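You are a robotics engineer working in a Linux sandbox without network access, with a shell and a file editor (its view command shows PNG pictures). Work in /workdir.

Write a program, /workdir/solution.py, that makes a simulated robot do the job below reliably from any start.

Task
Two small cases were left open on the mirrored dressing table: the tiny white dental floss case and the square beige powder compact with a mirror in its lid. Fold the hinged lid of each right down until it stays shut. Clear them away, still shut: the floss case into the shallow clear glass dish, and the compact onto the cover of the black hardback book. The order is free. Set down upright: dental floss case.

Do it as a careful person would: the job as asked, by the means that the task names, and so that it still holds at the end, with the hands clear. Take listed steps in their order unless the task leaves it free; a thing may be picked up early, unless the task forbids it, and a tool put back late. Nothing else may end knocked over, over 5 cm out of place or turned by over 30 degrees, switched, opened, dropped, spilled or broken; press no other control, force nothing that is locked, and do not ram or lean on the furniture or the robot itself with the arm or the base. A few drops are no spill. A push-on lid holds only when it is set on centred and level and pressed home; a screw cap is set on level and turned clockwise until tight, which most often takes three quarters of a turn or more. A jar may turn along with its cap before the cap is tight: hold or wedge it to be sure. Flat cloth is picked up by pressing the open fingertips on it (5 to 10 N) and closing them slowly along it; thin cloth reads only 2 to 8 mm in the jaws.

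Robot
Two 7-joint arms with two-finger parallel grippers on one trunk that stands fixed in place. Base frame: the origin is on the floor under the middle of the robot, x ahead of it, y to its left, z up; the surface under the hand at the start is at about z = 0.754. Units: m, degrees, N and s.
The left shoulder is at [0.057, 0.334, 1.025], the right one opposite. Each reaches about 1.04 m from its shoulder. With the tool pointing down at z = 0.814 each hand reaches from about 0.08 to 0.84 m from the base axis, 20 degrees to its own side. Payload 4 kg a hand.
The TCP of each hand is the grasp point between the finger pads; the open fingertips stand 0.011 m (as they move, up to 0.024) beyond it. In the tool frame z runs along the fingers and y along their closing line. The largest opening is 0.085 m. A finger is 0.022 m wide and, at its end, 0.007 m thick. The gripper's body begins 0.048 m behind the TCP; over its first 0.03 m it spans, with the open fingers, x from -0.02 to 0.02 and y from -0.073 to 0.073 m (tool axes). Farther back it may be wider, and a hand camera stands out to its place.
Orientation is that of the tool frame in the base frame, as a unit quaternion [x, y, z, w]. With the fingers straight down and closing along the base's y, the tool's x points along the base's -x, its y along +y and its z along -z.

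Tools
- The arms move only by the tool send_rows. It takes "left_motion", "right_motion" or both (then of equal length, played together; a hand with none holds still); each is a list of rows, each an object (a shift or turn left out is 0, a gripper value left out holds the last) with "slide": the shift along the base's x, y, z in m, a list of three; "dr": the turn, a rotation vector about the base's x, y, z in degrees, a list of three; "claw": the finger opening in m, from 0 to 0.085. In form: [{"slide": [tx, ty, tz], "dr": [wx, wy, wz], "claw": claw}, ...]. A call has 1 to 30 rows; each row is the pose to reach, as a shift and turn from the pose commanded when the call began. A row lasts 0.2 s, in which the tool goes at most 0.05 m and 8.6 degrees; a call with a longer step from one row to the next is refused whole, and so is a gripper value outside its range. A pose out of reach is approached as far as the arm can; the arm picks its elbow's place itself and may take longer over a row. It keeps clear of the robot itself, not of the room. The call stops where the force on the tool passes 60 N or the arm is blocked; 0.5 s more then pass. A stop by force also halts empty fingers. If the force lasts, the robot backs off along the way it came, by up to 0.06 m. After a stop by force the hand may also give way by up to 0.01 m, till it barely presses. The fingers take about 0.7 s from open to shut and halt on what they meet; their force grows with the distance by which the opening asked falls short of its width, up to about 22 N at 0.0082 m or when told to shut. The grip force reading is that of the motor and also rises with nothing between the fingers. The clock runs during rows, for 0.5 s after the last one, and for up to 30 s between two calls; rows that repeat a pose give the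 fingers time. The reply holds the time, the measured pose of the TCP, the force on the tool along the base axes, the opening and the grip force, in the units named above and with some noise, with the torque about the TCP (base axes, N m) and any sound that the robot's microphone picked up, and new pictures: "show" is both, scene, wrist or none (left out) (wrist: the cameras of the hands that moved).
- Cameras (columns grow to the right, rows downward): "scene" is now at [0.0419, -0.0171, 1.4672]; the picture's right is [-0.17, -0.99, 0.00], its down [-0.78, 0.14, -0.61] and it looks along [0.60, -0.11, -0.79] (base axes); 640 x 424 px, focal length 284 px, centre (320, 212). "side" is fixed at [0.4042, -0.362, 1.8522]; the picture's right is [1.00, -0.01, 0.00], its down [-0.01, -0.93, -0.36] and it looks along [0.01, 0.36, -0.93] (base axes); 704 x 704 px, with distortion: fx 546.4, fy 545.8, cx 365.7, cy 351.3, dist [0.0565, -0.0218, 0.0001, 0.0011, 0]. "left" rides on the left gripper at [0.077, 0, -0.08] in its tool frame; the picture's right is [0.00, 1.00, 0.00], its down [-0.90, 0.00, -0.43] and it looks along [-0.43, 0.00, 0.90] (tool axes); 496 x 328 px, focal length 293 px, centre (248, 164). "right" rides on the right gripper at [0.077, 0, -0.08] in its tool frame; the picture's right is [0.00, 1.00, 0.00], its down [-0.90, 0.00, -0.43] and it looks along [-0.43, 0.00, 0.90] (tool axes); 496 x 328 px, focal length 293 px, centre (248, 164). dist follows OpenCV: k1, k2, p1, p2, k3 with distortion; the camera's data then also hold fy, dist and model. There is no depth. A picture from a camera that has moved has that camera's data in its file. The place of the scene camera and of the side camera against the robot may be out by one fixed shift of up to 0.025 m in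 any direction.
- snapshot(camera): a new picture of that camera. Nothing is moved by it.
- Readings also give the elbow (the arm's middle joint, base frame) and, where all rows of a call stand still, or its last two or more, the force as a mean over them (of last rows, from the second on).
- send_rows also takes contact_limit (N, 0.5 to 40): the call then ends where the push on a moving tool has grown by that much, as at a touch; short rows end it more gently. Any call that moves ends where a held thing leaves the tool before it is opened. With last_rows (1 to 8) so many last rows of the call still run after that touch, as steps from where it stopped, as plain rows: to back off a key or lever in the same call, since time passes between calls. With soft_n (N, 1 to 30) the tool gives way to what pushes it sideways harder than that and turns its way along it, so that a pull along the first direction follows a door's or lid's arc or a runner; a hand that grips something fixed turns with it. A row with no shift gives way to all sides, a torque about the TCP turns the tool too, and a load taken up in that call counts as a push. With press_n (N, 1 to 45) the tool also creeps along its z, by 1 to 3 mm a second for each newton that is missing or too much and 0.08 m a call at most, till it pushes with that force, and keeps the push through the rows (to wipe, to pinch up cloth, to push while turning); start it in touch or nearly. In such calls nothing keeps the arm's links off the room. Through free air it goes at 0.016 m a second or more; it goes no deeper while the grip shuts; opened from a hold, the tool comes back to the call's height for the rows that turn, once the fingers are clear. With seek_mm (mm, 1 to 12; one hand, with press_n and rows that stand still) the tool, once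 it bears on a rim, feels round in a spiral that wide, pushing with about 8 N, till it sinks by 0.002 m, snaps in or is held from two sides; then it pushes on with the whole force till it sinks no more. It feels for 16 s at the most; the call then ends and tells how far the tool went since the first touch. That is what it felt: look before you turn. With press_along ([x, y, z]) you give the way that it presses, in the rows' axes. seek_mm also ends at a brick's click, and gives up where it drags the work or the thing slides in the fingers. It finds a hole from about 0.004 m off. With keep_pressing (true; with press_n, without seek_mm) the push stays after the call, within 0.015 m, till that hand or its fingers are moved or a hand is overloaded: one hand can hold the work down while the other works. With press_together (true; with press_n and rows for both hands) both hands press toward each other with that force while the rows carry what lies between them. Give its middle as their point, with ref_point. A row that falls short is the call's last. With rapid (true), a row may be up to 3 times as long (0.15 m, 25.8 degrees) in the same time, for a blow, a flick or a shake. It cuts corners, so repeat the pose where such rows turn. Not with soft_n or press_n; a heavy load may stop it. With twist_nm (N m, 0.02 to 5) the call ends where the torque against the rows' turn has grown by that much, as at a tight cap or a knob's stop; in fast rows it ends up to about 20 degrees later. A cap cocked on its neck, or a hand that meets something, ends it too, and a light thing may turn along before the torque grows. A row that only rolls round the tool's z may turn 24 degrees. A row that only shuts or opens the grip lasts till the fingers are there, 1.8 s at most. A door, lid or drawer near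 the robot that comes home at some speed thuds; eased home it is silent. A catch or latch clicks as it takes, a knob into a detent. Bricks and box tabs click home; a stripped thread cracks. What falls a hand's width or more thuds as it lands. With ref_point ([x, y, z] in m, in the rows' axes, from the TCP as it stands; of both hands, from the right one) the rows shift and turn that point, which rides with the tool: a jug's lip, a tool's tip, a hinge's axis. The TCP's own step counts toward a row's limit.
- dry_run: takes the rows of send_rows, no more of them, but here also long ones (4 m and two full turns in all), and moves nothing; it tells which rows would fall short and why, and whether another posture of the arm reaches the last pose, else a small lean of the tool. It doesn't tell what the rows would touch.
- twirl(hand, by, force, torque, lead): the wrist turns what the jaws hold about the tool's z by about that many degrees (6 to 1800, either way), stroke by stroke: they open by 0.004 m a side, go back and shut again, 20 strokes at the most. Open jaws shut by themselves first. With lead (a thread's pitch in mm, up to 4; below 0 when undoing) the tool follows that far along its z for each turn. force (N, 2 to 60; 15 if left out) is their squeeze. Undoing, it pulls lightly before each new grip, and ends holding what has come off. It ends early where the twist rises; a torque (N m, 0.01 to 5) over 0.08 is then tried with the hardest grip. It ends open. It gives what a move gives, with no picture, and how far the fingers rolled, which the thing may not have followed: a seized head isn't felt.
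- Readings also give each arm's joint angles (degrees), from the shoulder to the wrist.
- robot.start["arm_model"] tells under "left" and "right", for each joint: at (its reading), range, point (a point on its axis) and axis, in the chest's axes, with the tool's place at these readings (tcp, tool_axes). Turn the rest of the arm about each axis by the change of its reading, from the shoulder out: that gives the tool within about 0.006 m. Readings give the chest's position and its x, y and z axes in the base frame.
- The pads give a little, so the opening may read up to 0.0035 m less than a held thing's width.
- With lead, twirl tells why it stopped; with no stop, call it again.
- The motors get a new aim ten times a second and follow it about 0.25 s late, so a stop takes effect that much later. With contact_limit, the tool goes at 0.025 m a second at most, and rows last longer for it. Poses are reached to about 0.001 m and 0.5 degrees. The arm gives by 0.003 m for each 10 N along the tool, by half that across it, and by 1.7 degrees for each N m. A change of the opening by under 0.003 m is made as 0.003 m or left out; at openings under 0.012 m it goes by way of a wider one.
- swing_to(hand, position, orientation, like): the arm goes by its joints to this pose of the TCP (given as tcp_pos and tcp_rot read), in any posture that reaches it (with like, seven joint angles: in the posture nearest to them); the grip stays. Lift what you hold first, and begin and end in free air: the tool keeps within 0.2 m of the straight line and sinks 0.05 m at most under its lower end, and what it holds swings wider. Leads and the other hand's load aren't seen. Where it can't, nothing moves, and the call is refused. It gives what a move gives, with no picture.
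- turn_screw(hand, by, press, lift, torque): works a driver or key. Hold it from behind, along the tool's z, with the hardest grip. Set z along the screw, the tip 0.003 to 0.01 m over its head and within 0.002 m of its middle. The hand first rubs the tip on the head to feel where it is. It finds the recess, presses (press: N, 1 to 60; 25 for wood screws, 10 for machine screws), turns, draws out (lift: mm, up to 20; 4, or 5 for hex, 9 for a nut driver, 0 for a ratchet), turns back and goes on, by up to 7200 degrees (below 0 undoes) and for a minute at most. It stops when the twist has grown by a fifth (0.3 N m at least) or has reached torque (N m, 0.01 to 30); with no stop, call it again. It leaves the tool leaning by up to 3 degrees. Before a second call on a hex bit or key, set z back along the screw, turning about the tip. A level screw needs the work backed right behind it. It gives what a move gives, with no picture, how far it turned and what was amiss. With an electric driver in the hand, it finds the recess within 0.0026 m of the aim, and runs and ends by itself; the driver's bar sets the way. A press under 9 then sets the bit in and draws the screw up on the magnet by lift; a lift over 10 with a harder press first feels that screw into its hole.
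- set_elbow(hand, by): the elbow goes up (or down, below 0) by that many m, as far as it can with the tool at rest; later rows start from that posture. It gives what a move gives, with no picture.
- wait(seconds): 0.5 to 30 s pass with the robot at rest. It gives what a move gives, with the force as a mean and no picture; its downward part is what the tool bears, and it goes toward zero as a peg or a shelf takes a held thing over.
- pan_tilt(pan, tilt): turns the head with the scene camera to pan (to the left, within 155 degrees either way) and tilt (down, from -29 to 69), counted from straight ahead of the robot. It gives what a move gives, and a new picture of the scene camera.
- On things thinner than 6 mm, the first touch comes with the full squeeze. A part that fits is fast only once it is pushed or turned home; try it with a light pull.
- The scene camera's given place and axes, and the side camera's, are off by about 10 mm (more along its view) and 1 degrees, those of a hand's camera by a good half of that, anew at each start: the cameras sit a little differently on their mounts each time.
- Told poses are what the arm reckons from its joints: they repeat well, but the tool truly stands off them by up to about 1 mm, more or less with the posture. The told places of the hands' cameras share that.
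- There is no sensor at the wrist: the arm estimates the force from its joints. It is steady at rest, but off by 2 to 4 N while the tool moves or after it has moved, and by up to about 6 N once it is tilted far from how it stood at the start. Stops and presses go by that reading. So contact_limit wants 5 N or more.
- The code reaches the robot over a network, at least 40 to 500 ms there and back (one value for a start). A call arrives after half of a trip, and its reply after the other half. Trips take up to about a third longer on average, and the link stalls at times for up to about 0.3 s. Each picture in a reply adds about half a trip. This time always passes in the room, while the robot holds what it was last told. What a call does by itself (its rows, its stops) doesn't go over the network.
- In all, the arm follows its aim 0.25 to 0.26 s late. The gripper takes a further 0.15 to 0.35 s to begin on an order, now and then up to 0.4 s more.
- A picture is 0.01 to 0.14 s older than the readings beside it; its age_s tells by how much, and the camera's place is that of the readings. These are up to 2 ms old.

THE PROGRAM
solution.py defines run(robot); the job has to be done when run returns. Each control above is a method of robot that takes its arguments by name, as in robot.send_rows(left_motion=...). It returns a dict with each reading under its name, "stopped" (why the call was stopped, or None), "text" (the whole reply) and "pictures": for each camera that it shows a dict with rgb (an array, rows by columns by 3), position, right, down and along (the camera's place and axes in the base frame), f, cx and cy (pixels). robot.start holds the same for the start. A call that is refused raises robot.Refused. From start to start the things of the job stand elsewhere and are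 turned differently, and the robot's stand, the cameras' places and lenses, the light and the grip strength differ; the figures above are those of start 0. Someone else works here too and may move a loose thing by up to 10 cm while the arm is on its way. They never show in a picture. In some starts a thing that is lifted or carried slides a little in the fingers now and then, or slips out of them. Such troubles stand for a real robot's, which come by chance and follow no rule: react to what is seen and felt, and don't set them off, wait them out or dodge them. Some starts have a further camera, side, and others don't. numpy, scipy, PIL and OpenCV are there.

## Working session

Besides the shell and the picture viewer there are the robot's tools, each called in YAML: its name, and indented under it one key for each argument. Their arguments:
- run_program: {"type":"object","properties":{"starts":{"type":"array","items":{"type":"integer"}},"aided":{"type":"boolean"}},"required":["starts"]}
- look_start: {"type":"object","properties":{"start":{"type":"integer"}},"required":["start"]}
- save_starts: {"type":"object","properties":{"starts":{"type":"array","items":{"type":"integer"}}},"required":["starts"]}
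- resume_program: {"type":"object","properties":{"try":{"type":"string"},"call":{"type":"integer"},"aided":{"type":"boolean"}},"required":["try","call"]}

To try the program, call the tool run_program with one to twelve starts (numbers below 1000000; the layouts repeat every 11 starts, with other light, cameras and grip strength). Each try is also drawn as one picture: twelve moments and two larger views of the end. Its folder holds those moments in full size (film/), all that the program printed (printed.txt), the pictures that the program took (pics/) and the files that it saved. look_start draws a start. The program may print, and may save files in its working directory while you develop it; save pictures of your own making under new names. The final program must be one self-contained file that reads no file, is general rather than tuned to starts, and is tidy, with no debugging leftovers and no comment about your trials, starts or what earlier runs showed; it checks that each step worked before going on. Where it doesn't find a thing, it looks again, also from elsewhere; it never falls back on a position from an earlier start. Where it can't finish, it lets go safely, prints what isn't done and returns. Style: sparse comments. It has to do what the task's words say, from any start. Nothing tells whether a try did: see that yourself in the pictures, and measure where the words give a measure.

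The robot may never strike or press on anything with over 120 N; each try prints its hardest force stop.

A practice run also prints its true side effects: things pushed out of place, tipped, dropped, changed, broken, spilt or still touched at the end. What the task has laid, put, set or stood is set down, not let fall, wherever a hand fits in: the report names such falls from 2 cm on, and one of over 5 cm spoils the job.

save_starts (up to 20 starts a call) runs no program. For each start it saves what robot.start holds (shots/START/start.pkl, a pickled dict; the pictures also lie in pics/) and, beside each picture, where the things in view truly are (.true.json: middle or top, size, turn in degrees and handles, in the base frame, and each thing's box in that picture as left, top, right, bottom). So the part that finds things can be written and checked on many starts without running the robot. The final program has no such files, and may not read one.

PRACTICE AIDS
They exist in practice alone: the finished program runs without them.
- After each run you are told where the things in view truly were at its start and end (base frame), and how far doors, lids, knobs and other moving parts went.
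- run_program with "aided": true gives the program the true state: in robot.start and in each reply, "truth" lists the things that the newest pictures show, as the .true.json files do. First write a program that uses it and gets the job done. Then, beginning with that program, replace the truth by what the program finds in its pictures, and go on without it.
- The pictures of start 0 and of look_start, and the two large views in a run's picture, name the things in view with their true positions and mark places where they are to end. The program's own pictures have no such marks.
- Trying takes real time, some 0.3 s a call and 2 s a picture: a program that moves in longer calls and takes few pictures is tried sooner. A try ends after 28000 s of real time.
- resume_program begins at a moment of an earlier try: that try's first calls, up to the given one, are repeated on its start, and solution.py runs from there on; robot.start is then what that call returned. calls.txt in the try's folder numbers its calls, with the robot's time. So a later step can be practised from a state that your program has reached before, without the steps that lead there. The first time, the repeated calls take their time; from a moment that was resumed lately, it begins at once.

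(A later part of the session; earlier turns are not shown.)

run_program:
  starts: [0,1,2,3,4,5]
  aided: true

```text
start 0: the program ran to its end; ended at 274 s after 90 calls; force stops 0; side effects: none; picture: runs/012_start0/film.png
truly, at the start (base frame, m): floss case lid middle [0.475, -0.16, 0.781], turned to 100.7 degrees (shut 0.0, open 115.0); powder compact lid middle [0.495, 0.336, 0.845], turned to 100.0 degrees (shut 0.0, open 125.0); dental floss case middle [0.491, -0.154, 0.767], turned 109.0 degrees; crystal dish middle [0.57, -0.428, 0.816], turned 104.0 degrees; powder compact middle [0.456, 0.354, 0.805], turned 155.0 degrees; black hardback book middle [0.736, 0.339, 0.878], turned 180.0 degrees; bottle cap middle [0.585, 0.28, 0.932], turned -150.0 degrees; splash mask bottle middle [0.585, 0.28, 0.867], turned -150.0 degrees; jar lid middle [0.616, 0.318, 0.829], turned -90.0 degrees; small glass jar middle [0.616, 0.318, 0.816], turned -90.0 degrees; torn-off sachet strip middle [0.557, -0.114, 0.754], its own corners [[0.604, -0.094, 0.754], [0.499, -0.112, 0.754], [0.497, -0.135, 0.754], [0.62, -0.113, 0.754]], 100% lying open; torn mask sachet middle [0.52, 0.005, 0.758], its own corners [[0.59, -0.06, 0.757], [0.594, 0.065, 0.757], [0.453, 0.069, 0.76], [0.447, -0.055, 0.759]], 100% lying open; used backing paper middle [0.544, 0.001, 0.763], its own corners [[0.481, 0.043, 0.764], [0.495, 0.045, 0.764], [0.533, -0.051, 0.765], [0.518, -0.053, 0.761]], 58% lying open; book cover middle [0.738, 0.339, 0.886], turned to -0.0 degrees (shut 0.0, open 175.0); flower stopper middle [0.691, 0.016, 0.851], turned -128.0 degrees; jar lid middle [0.565, 0.54, 0.839], turned -90.0 degrees
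truly, at the end (base frame, m): floss case lid middle [0.57, -0.428, 0.834], turned to 0.0 degrees (shut 0.0, open 115.0); powder compact lid middle [0.729, 0.338, 0.901], turned to 0.0 degrees (shut 0.0, open 125.0); dental floss case middle [0.57, -0.428, 0.818], turned 140.0 degrees; crystal dish middle [0.57, -0.428, 0.816], turned 104.0 degrees; powder compact middle [0.729, 0.337, 0.892], turned 104.0 degrees; black hardback book middle [0.737, 0.339, 0.878], turned 180.0 degrees; bottle cap middle [0.585, 0.28, 0.932], turned -150.0 degrees; splash mask bottle middle [0.585, 0.28, 0.867], turned -150.0 degrees; jar lid middle [0.616, 0.318, 0.829], turned -90.0 degrees; small glass jar middle [0.616, 0.318, 0.816], turned -90.0 degrees; jar lid middle [0.565, 0.54, 0.839], turned -90.0 degrees; bamboo stirrer middle [0.441, 0.56, 0.803], turned 3.0 degrees; torn-off sachet strip middle [0.557, -0.114, 0.754], its own corners [[0.604, -0.094, 0.754], [0.499, -0.112, 0.754], [0.497, -0.135, 0.754], [0.62, -0.113, 0.754]], 100% lying open; book cover middle [0.738, 0.339, 0.886], turned to -0.0 degrees (shut 0.0, open 175.0); clay mask jar middle [0.565, 0.54, 0.821], turned -90.0 degrees; green hardback book middle [0.736, 0.353, 0.852], turned -180.0 degrees
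truly, parts that move: floss case lid turns from 0 (shut) to 115 (open) degrees: 100.7 at the start, -0 to 101.1 on the way, 0 at the end; powder compact lid turns from 0 (shut) to 125 (open) degrees: 100 at the start, -0 to 100 on the way, 0 at the end; book cover turns from 0 (shut) to 175 (open) degrees: -0 at the start, -0 to -0 on the way, -0 at the end; dressing table top right drawer slides from 0 (shut) to 273 (open) mm: 0 at the start, 0 to 0 on the way, 0 at the end; dressing table wide drawer slides from 0 (shut) to 257 (open) mm: 0 at the start, 0 to 0 on the way, 0 at the end; dressing table second right drawer slides from 0 (shut) to 273 (open) mm: 0 at the start, 0 to 0 on the way, 0 at the end; jewelry box top drawer slides from 0 (shut) to 95 (open) mm: 0 at the start, 0 to 0 on the way, 0 at the end; dressing table top left drawer slides from 0 (shut) to 273 (open) mm: 0 at the start, 0 to 0 on the way, 0 at the end
The floss case is shut and in its place.
The powder compact is shut and in its place.

start 1: the program ran to its end; ended at 288 s after 119 calls; force stops 0; side effects: floss case tipped; picture: runs/012_start1/film.png
truly, at the start (base frame, m): floss case lid middle [0.534, -0.187, 0.781], turned to 100.7 degrees (shut 0.0, open 115.0); powder compact lid middle [0.593, 0.368, 0.845], turned to 100.0 degrees (shut 0.0, open 125.0); dental floss case middle [0.534, -0.17, 0.767], turned -178.0 degrees; crystal dish middle [0.509, -0.394, 0.816], turned 160.0 degrees; powder compact middle [0.55, 0.37, 0.805], turned 177.0 degrees; black hardback book middle [0.787, 0.389, 0.878], turned 180.0 degrees; bottle cap middle [0.636, 0.33, 0.932], turned -150.0 degrees; splash mask bottle middle [0.636, 0.33, 0.867], turned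 -150.0 degrees; jar lid middle [0.666, 0.368, 0.829], turned -90.0 degrees; jar lid middle [0.649, 0.16, 0.774], turned -90.0 degrees; black jar middle [0.649, 0.16, 0.766], turned -90.0 degrees; gold bead bracelet middle [0.759, 0.223, 0.839], turned -140.0 degrees; gold beaded ring middle [0.74, 0.162, 0.837], turned 180.0 degrees; book cover middle [0.788, 0.389, 0.886], turned to -0.0 degrees (shut 0.0, open 175.0); jar lid middle [0.615, 0.59, 0.839], turned -90.0 degrees; torn-off sachet strip middle [0.607, -0.064, 0.754], its own corners [[0.654, -0.044, 0.754], [0.549, -0.062, 0.754], [0.547, -0.085, 0.754], [0.67, -0.063, 0.754]], 100% lying open
truly, at the end (base frame, m): floss case lid middle [0.53, -0.026, 0.762], turned to 1.0 degrees (shut 0.0, open 115.0); powder compact lid middle [0.549, 0.37, 0.814], turned to -0.0 degrees (shut 0.0, open 125.0); dental floss case middle [0.532, -0.041, 0.761], turned -172.0 degrees; crystal dish middle [0.509, -0.394, 0.816], turned 160.0 degrees; powder compact middle [0.55, 0.37, 0.805], turned 177.0 degrees; black hardback book middle [0.787, 0.389, 0.878], turned 180.0 degrees; bottle cap middle [0.636, 0.33, 0.932], turned -150.0 degrees; splash mask bottle middle [0.636, 0.33, 0.867], turned -150.0 degrees; jar lid middle [0.666, 0.368, 0.829], turned -90.0 degrees; small glass jar middle [0.666, 0.368, 0.816], turned -90.0 degrees; torn-off sachet strip middle [0.607, -0.063, 0.754], its own corners [[0.655, -0.043, 0.754], [0.55, -0.06, 0.754], [0.547, -0.083, 0.754], [0.671, -0.063, 0.754]], 100% lying open; bamboo stirrer middle [0.491, 0.61, 0.803], turned 3.0 degrees; jar lid middle [0.615, 0.59, 0.839], turned -90.0 degrees; jar lid middle [0.649, 0.16, 0.774], turned -90.0 degrees; book cover middle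 [0.788, 0.389, 0.886], turned to -0.0 degrees (shut 0.0, open 175.0); black jar middle [0.649, 0.16, 0.766], turned -90.0 degrees
truly, parts that move: floss case lid turns from 0 (shut) to 115 (open) degrees: 100.7 at the start, -0 to 100.8 on the way, 1 at the end; powder compact lid turns from 0 (shut) to 125 (open) degrees: 100 at the start, -0 to 100 on the way, -0 at the end; book cover turns from 0 (shut) to 175 (open) degrees: -0 at the start, -0 to -0 on the way, -0 at the end; dressing table wide drawer slides from 0 (shut) to 257 (open) mm: 0 at the start, 0 to 0 on the way, 0 at the end; dressing table top right drawer slides from 0 (shut) to 273 (open) mm: 0 at the start, 0 to 0 on the way, 0 at the end; jewelry box top drawer slides from 0 (shut) to 95 (open) mm: 0 at the start, 0 to 0 on the way, 0 at the end; dressing table top left drawer slides from 0 (shut) to 273 (open) mm: 0 at the start, 0 to 0 on the way, 0 at the end
Not done with the floss case: it was not found.
Not done with the powder compact: there is no room for the hand.

start 2: the program ran to its end; ended at 251 s after 101 calls; force stops 0; side effects: none; picture: runs/012_start2/film.png
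truly, at the start (base frame, m): floss case lid middle [0.511, -0.038, 0.781], turned to 100.7 degrees (shut 0.0, open 115.0); powder compact lid middle [0.536, 0.385, 0.845], turned to 100.0 degrees (shut 0.0, open 125.0); dental floss case middle [0.511, -0.055, 0.767], turned -1.0 degrees; crystal dish middle [0.577, -0.376, 0.816], turned -41.0 degrees; powder compact middle [0.509, 0.352, 0.805], turned -129.0 degrees; black hardback book middle [0.787, 0.389, 0.878], turned 180.0 degrees; bottle cap middle [0.636, 0.33, 0.932], turned -150.0 degrees; splash mask bottle middle [0.636, 0.33, 0.867], turned -150.0 degrees; jar lid middle [0.666, 0.368, 0.829], turned -90.0 degrees; small glass jar middle [0.666, 0.368, 0.816], turned -90.0 degrees; book cover middle [0.788, 0.389, 0.886], turned to -0.0 degrees (shut 0.0, open 175.0); jar lid middle [0.615, 0.59, 0.839], turned -90.0 degrees; green hardback book middle [0.786, 0.403, 0.852], turned -180.0 degrees; gold bead bracelet middle [0.759, 0.223, 0.839], turned -140.0 degrees; clay mask jar middle [0.615, 0.59, 0.821], turned -90.0 degrees; jar lid middle [0.649, 0.16, 0.774], turned -90.0 degrees
truly, at the end (base frame, m): floss case lid middle [0.576, -0.377, 0.834], turned to -0.0 degrees (shut 0.0, open 115.0); powder compact lid middle [0.778, 0.39, 0.901], turned to 0.2 degrees (shut 0.0, open 125.0); dental floss case middle [0.576, -0.377, 0.818], turned -40.0 degrees; crystal dish middle [0.577, -0.376, 0.816], turned -41.0 degrees; powder compact middle [0.778, 0.391, 0.892], turned -165.0 degrees; black hardback book middle [0.787, 0.389, 0.878], turned 180.0 degrees; bottle cap middle [0.636, 0.33, 0.932], turned -150.0 degrees; splash mask bottle middle [0.636, 0.33, 0.867], turned -150.0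 degrees; jar lid middle [0.666, 0.368, 0.829], turned -90.0 degrees; small glass jar middle [0.666, 0.368, 0.816], turned -90.0 degrees; torn-off sachet strip middle [0.607, -0.064, 0.754], its own corners [[0.654, -0.044, 0.754], [0.549, -0.062, 0.754], [0.547, -0.085, 0.754], [0.67, -0.063, 0.754]], 100% lying open; jar lid middle [0.615, 0.59, 0.839], turned -90.0 degrees; bamboo stirrer middle [0.491, 0.61, 0.803], turned 3.0 degrees; jar lid middle [0.649, 0.16, 0.774], turned -90.0 degrees; book cover middle [0.788, 0.389, 0.886], turned to -0.0 degrees (shut 0.0, open 175.0); black jar middle [0.649, 0.16, 0.766], turned -90.0 degrees
truly, parts that move: floss case lid turns from 0 (shut) to 115 (open) degrees: 100.7 at the start, -0 to 100.8 on the way, -0 at the end; powder compact lid turns from 0 (shut) to 125 (open) degrees: 100 at the start, -0 to 100.1 on the way, 0.2 at the end; book cover turns from 0 (shut) to 175 (open) degrees: -0 at the start, -0 to -0 on the way, -0 at the end; dressing table wide drawer slides from 0 (shut) to 257 (open) mm: 0 at the start, 0 to 0 on the way, 0 at the end; dressing table top right drawer slides from 0 (shut) to 273 (open) mm: 0 at the start, 0 to 0 on the way, 0 at the end; dressing table second right drawer slides from 0 (shut) to 273 (open) mm: 0 at the start, 0 to 0 on the way, 0 at the end; jewelry box top drawer slides from 0 (shut) to 95 (open) mm: 0 at the start, 0 to 0 on the way, 0 at the end; dressing table top left drawer slides from 0 (shut) to 273 (open) mm: 0 at the start, 0 to 0 on the way, 0 at the end
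The floss case is shut and in its place.
The powder compact is shut and in its place.

start 3: the program ran to its end; ended at 445 s after 156 calls; force stops 0; side effects: none; picture: runs/012_start3/film.png
truly, at the start (base frame, m): floss case lid middle [0.559, -0.046, 0.781], turned to 100.7 degrees (shut 0.0, open 115.0); powder compact lid middle [0.536, 0.415, 0.845], turned to 100.0 degrees (shut 0.0, open 125.0); dental floss case middle [0.566, -0.061, 0.767], turned 25.0 degrees; crystal dish middle [0.663, -0.348, 0.816], turned -5.0 degrees; powder compact middle [0.508, 0.448, 0.805], turned 131.0 degrees; black hardback book middle [0.787, 0.439, 0.878], turned 180.0 degrees; bottle cap middle [0.636, 0.38, 0.932], turned -150.0 degrees; small picture frame middle [0.683, -0.473, 0.856], turned -121.0 degrees; splash mask bottle middle [0.636, 0.38, 0.867], turned -150.0 degrees; jar lid middle [0.666, 0.418, 0.829], turned -90.0 degrees; certificate frame middle [0.799, -0.397, 0.903], turned -96.0 degrees; small glass jar middle [0.666, 0.418, 0.816], turned -90.0 degrees; jar lid middle [0.649, 0.21, 0.774], turned -90.0 degrees; black jar middle [0.649, 0.21, 0.766], turned -90.0 degrees; gold bead bracelet middle [0.759, 0.273, 0.839], turned -140.0 degrees; gold beaded ring middle [0.74, 0.212, 0.837], turned 180.0 degrees
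truly, at the end (base frame, m): floss case lid middle [0.662, -0.348, 0.834], turned to 0.0 degrees (shut 0.0, open 115.0); powder compact lid middle [0.563, 0.37, 0.845], turned to 100.2 degrees (shut 0.0, open 125.0); dental floss case middle [0.662, -0.348, 0.818], turned 140.0 degrees; crystal dish middle [0.663, -0.348, 0.816], turned -5.0 degrees; powder compact middle [0.533, 0.399, 0.805], turned 136.0 degrees; black hardback book middle [0.787, 0.439, 0.878], turned 180.0 degrees; bottle cap middle [0.636, 0.38, 0.932], turned -150.0 degrees; splash mask bottle middle [0.636, 0.38, 0.867], turned -150.0 degrees; jar lid middle [0.666, 0.418, 0.829], turned -90.0 degrees; small glass jar middle [0.666, 0.418, 0.816], turned -90.0 degrees; jar lid middle [0.649, 0.21, 0.774], turned -90.0 degrees; black jar middle [0.649, 0.21, 0.766], turned -90.0 degrees; small picture frame middle [0.683, -0.473, 0.856], turned -121.0 degrees; gold beaded ring middle [0.74, 0.212, 0.837], turned 180.0 degrees; torn mask sachet middle [0.57, 0.105, 0.758], its own corners [[0.64, 0.04, 0.757], [0.644, 0.165, 0.757], [0.503, 0.169, 0.76], [0.498, 0.045, 0.759]], 100% lying open; gold bead bracelet middle [0.759, 0.273, 0.839], turned -140.0 degrees
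truly, parts that move: floss case lid turns from 0 (shut) to 115 (open) degrees: 100.7 at the start, -0 to 101.2 on the way, 0 at the end; powder compact lid turns from 0 (shut) to 125 (open) degrees: 100 at the start, 100 to 100.2 on the way, 100.2 at the end; dressing table top right drawer slides from 0 (shut) to 273 (open) mm: 0 at the start, 0 to 0 on the way, 0 at the end; dressing table wide drawer slides from 0 (shut) to 257 (open) mm: 0 at the start, 0 to 0 on the way, 0 at the end; dressing table second right drawer slides from 0 (shut) to 273 (open) mm: 0 at the start, 0 to 0 on the way, 0 at the end; book cover turns from 0 (shut) to 175 (open) degrees: -0 at the start, -0 to -0 on the way, -0 at the end; jewelry box top drawer slides from 0 (shut) to 95 (open) mm: 0 at the start, 0 to 0 on the way, 0 at the end; dressing table top left drawer slides from 0 (shut) to 273 (open) mm: 0 at the start, 0 to 0 on the way, 0 at the end
The floss case is shut and in its place.
Not done with the powder compact: it is no longer where it was.

start 4: the program ran to its end; ended at 255 s after 108 calls; force stops 0; side effects: none; picture: runs/012_start4/film.png
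truly, at the start (base frame, m): floss case lid middle [0.451, -0.22, 0.781], turned to 100.7 degrees (shut 0.0, open 115.0); powder compact lid middle [0.502, 0.339, 0.845], turned to 100.0 degrees (shut 0.0, open 125.0); dental floss case middle [0.468, -0.224, 0.767], turned 76.0 degrees; crystal dish middle [0.524, -0.379, 0.816], turned 40.0 degrees; powder compact middle [0.467, 0.364, 0.805], turned 144.0 degrees; black hardback book middle [0.737, 0.389, 0.878], turned 180.0 degrees; bottle cap middle [0.586, 0.33, 0.932], turned -150.0 degrees; splash mask bottle middle [0.586, 0.33, 0.867], turned -150.0 degrees; jar lid middle [0.616, 0.368, 0.829], turned -90.0 degrees; small glass jar middle [0.616, 0.368, 0.816], turned -90.0 degrees; jar lid middle [0.599, 0.16, 0.774], turned -90.0 degrees; gold bead bracelet middle [0.709, 0.223, 0.839], turned -140.0 degrees; book cover middle [0.738, 0.389, 0.886], turned to -0.0 degrees (shut 0.0, open 175.0); gold beaded ring middle [0.69, 0.162, 0.837], turned 180.0 degrees; black jar middle [0.599, 0.16, 0.766], turned -90.0 degrees; purple stone middle [0.742, 0.167, 0.888], turned -156.0 degrees
truly, at the end (base frame, m): floss case lid middle [0.523, -0.378, 0.834], turned to -0.0 degrees (shut 0.0, open 115.0); powder compact lid middle [0.728, 0.388, 0.901], turned to -0.0 degrees (shut 0.0, open 125.0); dental floss case middle [0.523, -0.378, 0.818], turned 140.0 degrees; crystal dish middle [0.524, -0.379, 0.816], turned 40.0 degrees; powder compact middle [0.728, 0.388, 0.892], turned 105.0 degrees; black hardback book middle [0.737, 0.389, 0.878], turned 180.0 degrees; bottle cap middle [0.586, 0.33, 0.932], turned -150.0 degrees; splash mask bottle middle [0.586, 0.33, 0.867], turned -150.0 degrees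; jar lid middle [0.616, 0.368, 0.829], turned -90.0 degrees; small glass jar middle [0.616, 0.368, 0.816], turned -90.0 degrees; book cover middle [0.738, 0.389, 0.886], turned to -0.0 degrees (shut 0.0, open 175.0); torn-off sachet strip middle [0.557, -0.064, 0.754], its own corners [[0.604, -0.044, 0.754], [0.499, -0.062, 0.754], [0.497, -0.085, 0.754], [0.62, -0.063, 0.754]], 100% lying open; jar lid middle [0.599, 0.16, 0.774], turned -90.0 degrees; jar lid middle [0.565, 0.59, 0.839], turned -90.0 degrees; gold bead bracelet middle [0.709, 0.223, 0.839], turned -140.0 degrees; gold beaded ring middle [0.69, 0.162, 0.837], turned 180.0 degrees
truly, parts that move: floss case lid turns from 0 (shut) to 115 (open) degrees: 100.7 at the start, -0 to 100.7 on the way, -0 at the end; powder compact lid turns from 0 (shut) to 125 (open) degrees: 100 at the start, -0 to 100 on the way, -0 at the end; book cover turns from 0 (shut) to 175 (open) degrees: -0 at the start, -0 to -0 on the way, -0 at the end; dressing table top right drawer slides from 0 (shut) to 273 (open) mm: 0 at the start, 0 to 0 on the way, 0 at the end; dressing table wide drawer slides from 0 (shut) to 257 (open) mm: 0 at the start, 0 to 0 on the way, 0 at the end; dressing table second right drawer slides from 0 (shut) to 273 (open) mm: 0 at the start, 0 to 0 on the way, 0 at the end; jewelry box top drawer slides from 0 (shut) to 95 (open) mm: 0 at the start, 0 to 0 on the way, 0 at the end; dressing table top left drawer slides from 0 (shut) to 273 (open) mm: 0 at the start, 0 to 0 on the way, 0 at the end
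The floss case is shut and in its place.
The powder compact is shut and in its place.

start 5: the program ran to its end; ended at 395 s after 147 calls; force stops 0; side effects: floss case tipped; picture: runs/012_start5/film.png
truly, at the start (base frame, m): floss case lid middle [0.51, -0.162, 0.781], turned to 100.7 degrees (shut 0.0, open 115.0); powder compact lid middle [0.568, 0.306, 0.845], turned to 100.0 degrees (shut 0.0, open 125.0); dental floss case middle [0.507, -0.145, 0.767], turned -168.0 degrees; crystal dish middle [0.524, -0.432, 0.816], turned -52.0 degrees; powder compact middle [0.53, 0.325, 0.805], turned 153.0 degrees; black hardback book middle [0.787, 0.389, 0.878], turned 180.0 degrees; bottle cap middle [0.636, 0.33, 0.932], turned -150.0 degrees; splash mask bottle middle [0.636, 0.33, 0.867], turned -150.0 degrees; torn-off sachet strip middle [0.607, -0.064, 0.754], its own corners [[0.654, -0.044, 0.754], [0.549, -0.062, 0.754], [0.547, -0.085, 0.754], [0.67, -0.063, 0.754]], 100% lying open; jar lid middle [0.649, 0.16, 0.774], turned -90.0 degrees; torn mask sachet middle [0.57, 0.055, 0.758], its own corners [[0.64, -0.01, 0.757], [0.644, 0.115, 0.757], [0.503, 0.119, 0.76], [0.497, -0.005, 0.759]], 100% lying open; used backing paper middle [0.594, 0.051, 0.763], its own corners [[0.531, 0.093, 0.764], [0.545, 0.095, 0.764], [0.583, -0.001, 0.765], [0.568, -0.003, 0.761]], 58% lying open; jar lid middle [0.666, 0.368, 0.829], turned -90.0 degrees; black jar middle [0.649, 0.16, 0.766], turned -90.0 degrees; gold beaded ring middle [0.74, 0.162, 0.837], turned 180.0 degrees; flower stopper middle [0.741, 0.066, 0.851], turned -128.0 degrees
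truly, at the end (base frame, m): floss case lid middle [0.484, -0.289, 0.762], turned to 0.2 degrees (shut 0.0, open 115.0); powder compact lid middle [0.78, 0.389, 0.901], turned to 0.0 degrees (shut 0.0, open 125.0); dental floss case middle [0.498, -0.281, 0.761], turned -60.0 degrees; crystal dish middle [0.524, -0.432, 0.816], turned -52.0 degrees; powder compact middle [0.78, 0.388, 0.892], turned 105.0 degrees; black hardback book middle [0.787, 0.389, 0.878], turned 180.0 degrees; bottle cap middle [0.636, 0.33, 0.932], turned -150.0 degrees; splash mask bottle middle [0.636, 0.33, 0.867], turned -150.0 degrees; jar lid middle [0.666, 0.368, 0.829], turned -90.0 degrees; small glass jar middle [0.666, 0.368, 0.816], turned -90.0 degrees; torn-off sachet strip middle [0.607, -0.064, 0.754], its own corners [[0.654, -0.044, 0.754], [0.549, -0.062, 0.754], [0.547, -0.085, 0.754], [0.67, -0.063, 0.754]], 100% lying open; bamboo stirrer middle [0.491, 0.61, 0.803], turned 3.0 degrees; jar lid middle [0.615, 0.59, 0.839], turned -90.0 degrees; jar lid middle [0.649, 0.16, 0.774], turned -90.0 degrees; book cover middle [0.788, 0.389, 0.886], turned to -0.0 degrees (shut 0.0, open 175.0); black jar middle [0.649, 0.16, 0.766], turned -90.0 degrees
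truly, parts that move: floss case lid turns from 0 (shut) to 115 (open) degrees: 100.7 at the start, -0 to 100.7 on the way, 0.2 at the end; powder compact lid turns from 0 (shut) to 125 (open) degrees: 100 at the start, -0 to 100 on the way, 0 at the end; book cover turns from 0 (shut) to 175 (open) degrees: -0 at the start, -0 to -0 on the way, -0 at the end; dressing table wide drawer slides from 0 (shut) to 257 (open) mm: 0 at the start, 0 to 0 on the way, 0 at the end; dressing table top right drawer slides from 0 (shut) to 273 (open) mm: 0 at the start, 0 to 0 on the way, 0 at the end; jewelry box top drawer slides from 0 (shut) to 95 (open) mm: 0 at the start, 0 to 0 on the way, 0 at the end; dressing table top left drawer slides from 0 (shut) to 273 (open) mm: 0 at the start, 0 to 0 on the way, 0 at the end
Not done with the floss case: it was not found.
The powder compact is shut and in its place.
```

```bash
cd /workdir && grep -v '  #' runs/012_start1/log.txt | cut -c1-190; grep -E 'STOP|HEARD' runs/012_start1/log.txt | cut -c1-330
```

```text
  18.1 FIND floss case [0, 1, 2, 3, 4, 5] state=100 [0.5338, -0.1702, 0.7543] h=91.3 sc=0.44 ev=52 | true [0.534, -0.17, 0.767] h=92 tilt=0 z=[0.754, 0.781] lid=100.7
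  18.1 FIND glass dish [0, 1, 2, 3, 4, 5] state=0 [0.5078, -0.3937, 0.7997] h=0.0 sc=0.24 ev=61 | true [0.509, -0.394, 0.816] h=160 tilt=0 z=[0.8, 0.831] lid=None
  32.6 FIND glass dish [6, 7, 8] state=0 [0.5076, -0.3941, 0.7992] h=0.0 sc=0.24 ev=91 | true [0.509, -0.394, 0.816] h=160 tilt=0 z=[0.8, 0.831] lid=None
  43.0 FIND floss case [9, 10, 11] state=100 [0.5331, -0.1705, 0.7538] h=91.6 sc=0.48 ev=85 | true [0.534, -0.17, 0.767] h=92 tilt=0 z=[0.754, 0.781] lid=100.7
  43.0 >> fold_floss
  47.5 CHECK floss case 12 True state=100 [0.533, -0.1701, 0.7538] h=91.7 sc=0.55 ev=97 shift [-0.1, 0.4, 0.0, 0.2] | true [0.534, -0.17, 0.767] h=92 tilt=0 z=[0.754, 0.781] lid=100.7
  50.2 CHECK floss case 13 True state=100 [0.533, -0.1699, 0.7538] h=92.0 sc=0.49 ev=80 shift [-0.1, 0.5, 0.0, 0.4] | true [0.534, -0.17, 0.767] h=92 tilt=0 z=[0.754, 0.781] lid=100.7
  66.9 FIND floss case [14, 15, 16] state=50 [0.5338, -0.1679, 0.7521] h=90.8 sc=0.43 ev=64 | true [0.534, -0.168, 0.767] h=91 tilt=0 z=[0.754, 0.781] lid=48.2
  66.9 >> fold_floss
  71.4 CHECK floss case 17 True state=50 [0.5341, -0.1677, 0.7521] h=90.9 sc=0.47 ev=71 shift [0.3, 0.2, 0.0, 0.1] | true [0.534, -0.168, 0.767] h=91 tilt=0 z=[0.754, 0.781] lid=48.2
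  74.0 CHECK floss case 18 True state=50 [0.5338, -0.1679, 0.7521] h=90.8 sc=0.51 ev=82 shift [-0.0, -0.1, 0.0, 0.0] | true [0.534, -0.168, 0.767] h=91 tilt=0 z=[0.754, 0.781] lid=48.2
  90.8 FIND floss case [19, 20, 21] state=0 [0.5338, -0.1669, 0.754] h=90.5 sc=0.55 ev=48 | true [0.535, -0.167, 0.767] h=90 tilt=0 z=[0.754, 0.781] lid=-0.0
  90.8 >> pick_up
  90.8 >> press_shut
  97.5 CHECK floss case 22 True state=0 [0.5347, -0.1667, 0.754] h=90.0 sc=0.51 ev=26 shift [0.8, 0.2, 0.0, -0.5] | true [0.535, -0.167, 0.767] h=90 tilt=0 z=[0.754, 0.781] lid=-0.0
 107.9 CHECK floss case 23 True state=0 [0.5341, -0.1661, 0.7535] h=89.6 sc=0.50 ev=39 shift [0.3, 0.8, 0.0, -1.0] | true [0.535, -0.167, 0.767] h=90 tilt=0 z=[0.754, 0.781] lid=-0.0
 109.6 >> carry
 111.4 !! carry it slipped out of the fingers
 119.1 FIND floss case [24, 25, 26] None | true [0.532, -0.041, 0.761] h=98 tilt=90 z=[0.754, 0.769] lid=1.0
 132.2 FIND floss case [27, 28, 29, 30, 31, 32] None | true [0.532, -0.041, 0.761] h=98 tilt=90 z=[0.754, 0.769] lid=1.0
 148.1 FIND floss case [33, 34, 35, 36, 37, 38] None | true [0.532, -0.041, 0.761] h=98 tilt=90 z=[0.754, 0.769] lid=1.0
 163.1 FIND floss case [39, 40, 41, 42, 43, 44] None | true [0.532, -0.041, 0.761] h=98 tilt=90 z=[0.754, 0.769] lid=1.0
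 180.0 FIND powder compact [45, 46, 47, 48, 49] state=100 [0.5498, 0.3691, 0.8002] h=176.9 sc=0.59 ev=309 | true [0.55, 0.37, 0.805] h=177 tilt=0 z=[0.8, 0.811] lid=100.0
 180.0 FIND black book [45, 46, 47, 48, 49] state=0 [0.7861, 0.3889, 0.8862] h=-0.2 sc=0.47 ev=157 | true [0.787, 0.389, 0.878] h=-180 tilt=0 z=[0.872, 0.885] lid=None
 180.0 FIND bottle [45, 46, 47, 48, 49] state=0 [0.6355, 0.3294, 0.9466] h=0.0 sc=0.53 ev=24 | true [0.636, 0.33, 0.932] h=-150 tilt=0 z=[0.917, 0.947] lid=None
 191.1 FIND black book [50, 51, 52] state=0 [0.786, 0.3886, 0.8874] h=-0.5 sc=0.55 ev=328 | true [0.787, 0.389, 0.878] h=-180 tilt=0 z=[0.872, 0.885] lid=None
 199.2 FIND powder compact [53, 54, 55] state=100 [0.5502, 0.3693, 0.7999] h=177.0 sc=0.63 ev=363 | true [0.55, 0.37, 0.805] h=177 tilt=0 z=[0.8, 0.811] lid=100.0
 199.2 >> fold_compact
 205.4 CHECK powder compact 56 True state=100 [0.5502, 0.3693, 0.7999] h=176.6 sc=0.63 ev=359 shift [-0.1, 0.0, 0.0, -0.4] | true [0.55, 0.37, 0.805] h=177 tilt=0 z=[0.8, 0.811] lid=100.0
 208.1 CHECK powder compact 57 True state=100 [0.5502, 0.3693, 0.7999] h=177.5 sc=0.52 ev=254 shift [0.0, 0.0, 0.0, 0.4] | true [0.55, 0.37, 0.805] h=177 tilt=0 z=[0.8, 0.811] lid=100.0
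 225.0 FIND powder compact [58, 59, 60] state=0 [0.5492, 0.3698, 0.7989] h=177.4 sc=0.66 ev=137 | true [0.55, 0.37, 0.805] h=177 tilt=0 z=[0.8, 0.811] lid=-0.0
 225.0 >> pick_up
 225.0 !! pick_up there is no room for the hand
 230.8 FIND powder compact [61, 62, 63] state=0 [0.5491, 0.3695, 0.7995] h=177.3 sc=0.69 ev=144 | true [0.55, 0.37, 0.805] h=177 tilt=0 z=[0.8, 0.811] lid=-0.0
 230.8 >> pick_up
 230.8 !! pick_up there is no room for the hand
 236.6 FIND powder compact [64, 65, 66] state=0 [0.549, 0.3692, 0.7994] h=177.2 sc=0.67 ev=139 | true [0.55, 0.37, 0.805] h=177 tilt=0 z=[0.8, 0.811] lid=-0.0
 236.6 >> pick_up
 236.6 !! pick_up there is no room for the hand
 242.4 FIND powder compact [67, 68, 69] state=0 [0.549, 0.3694, 0.7993] h=177.3 sc=0.67 ev=141 | true [0.55, 0.37, 0.805] h=177 tilt=0 z=[0.8, 0.811] lid=-0.0
 242.4 >> pick_up
 242.4 !! pick_up there is no room for the hand
 248.1 FIND powder compact [70, 71, 72] state=0 [0.5489, 0.3696, 0.7995] h=177.4 sc=0.67 ev=140 | true [0.55, 0.37, 0.805] h=177 tilt=0 z=[0.8, 0.811] lid=-0.0
 248.1 >> pick_up
 248.1 !! pick_up there is no room for the hand
 253.9 FIND powder compact [73, 74, 75] state=0 [0.5492, 0.3696, 0.7988] h=177.4 sc=0.68 ev=142 | true [0.55, 0.37, 0.805] h=177 tilt=0 z=[0.8, 0.811] lid=-0.0
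 253.9 >> pick_up
 253.9 !! pick_up there is no room for the hand
 259.9 FIND powder compact [76, 77, 78] state=0 [0.5492, 0.3695, 0.7989] h=177.3 sc=0.68 ev=143 | true [0.55, 0.37, 0.805] h=177 tilt=0 z=[0.8, 0.811] lid=-0.0
 259.9 >> pick_up
 259.9 !! pick_up there is no room for the hand
 265.7 FIND powder compact [79, 80, 81] state=0 [0.5488, 0.3693, 0.7998] h=177.3 sc=0.67 ev=140 | true [0.55, 0.37, 0.805] h=177 tilt=0 z=[0.8, 0.811] lid=-0.0
 265.7 >> pick_up
 265.7 !! pick_up there is no room for the hand
 271.5 FIND powder compact [82, 83, 84] state=0 [0.5491, 0.3696, 0.7995] h=177.6 sc=0.67 ev=139 | true [0.55, 0.37, 0.805] h=177 tilt=0 z=[0.8, 0.811] lid=-0.0
 271.5 >> pick_up
 271.5 !! pick_up there is no room for the hand
 277.2 FIND powder compact [85, 86, 87] state=0 [0.5491, 0.3696, 0.8] h=177.2 sc=0.68 ev=141 | true [0.55, 0.37, 0.805] h=177 tilt=0 z=[0.8, 0.811] lid=-0.0
 277.2 >> pick_up
 277.2 !! pick_up there is no room for the hand
 283.0 FIND powder compact [88, 89, 90] state=0 [0.549, 0.3697, 0.7996] h=177.5 sc=0.67 ev=138 | true [0.55, 0.37, 0.805] h=177 tilt=0 z=[0.8, 0.811] lid=-0.0
 283.0 >> pick_up
 283.0 !! pick_up there is no room for the hand
  82.3   #29 send_ r 30 at [0.5342, -0.1558, 0.8016] F [-0.7, -1.2, 4.2] w 0.034 j [79, 20, 65, 48] HEARD: thud
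 100.6   #35 send_ r 12 at [0.5345, -0.167, 0.8116] F [-1.4, -1.4, 0.5] w 0.0 j [93, -15, 47, -6] STOP: stopped in row 12 (right hand): the force on the tool changed by as much as was asked; the commanded pose now lies on the row's line, as far along as the tool got
 102.2   #36 send_ r 4 at [0.5345, -0.1667, 0.8116] F [-2.4, -1.2, 0.6] w 0.0 j [93, -15, 47, -6] STOP: stopped in row 4 (right hand): the force on the tool changed by as much as was asked; the commanded pose now lies on the row's line, as far along as the tool got
 111.4   #42 send_ r 24 at [0.5313, -0.1893, 0.8894] F [-1.6, -1.1, -2.8] w 0.0 j [91, -9, 56, 6] STOP: stopped in row 7 (right hand): the held thing left the tool; the commanded pose is now the measured one
 217.4   #82 send_ l 19 at [0.5357, 0.3844, 0.8409] F [-2.9, 0.5, 0.9] w 0.0 j [95, 56, 69, 54] STOP: stopped in row 16 (left hand): the force on the tool changed by as much as was asked; the commanded pose now lies on the row's line, as far along as the tool got HEARD: thud
 218.9   #83 send_ l 7 at [0.5356, 0.3843, 0.8409] F [-3.1, 0.7, 0.9] w 0.0 j [95, 56, 69, 54] STOP: stopped in row 5 (left hand): the force on the tool changed by as much as was asked; the commanded pose now lies on the row's line, as far along as the tool got
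```

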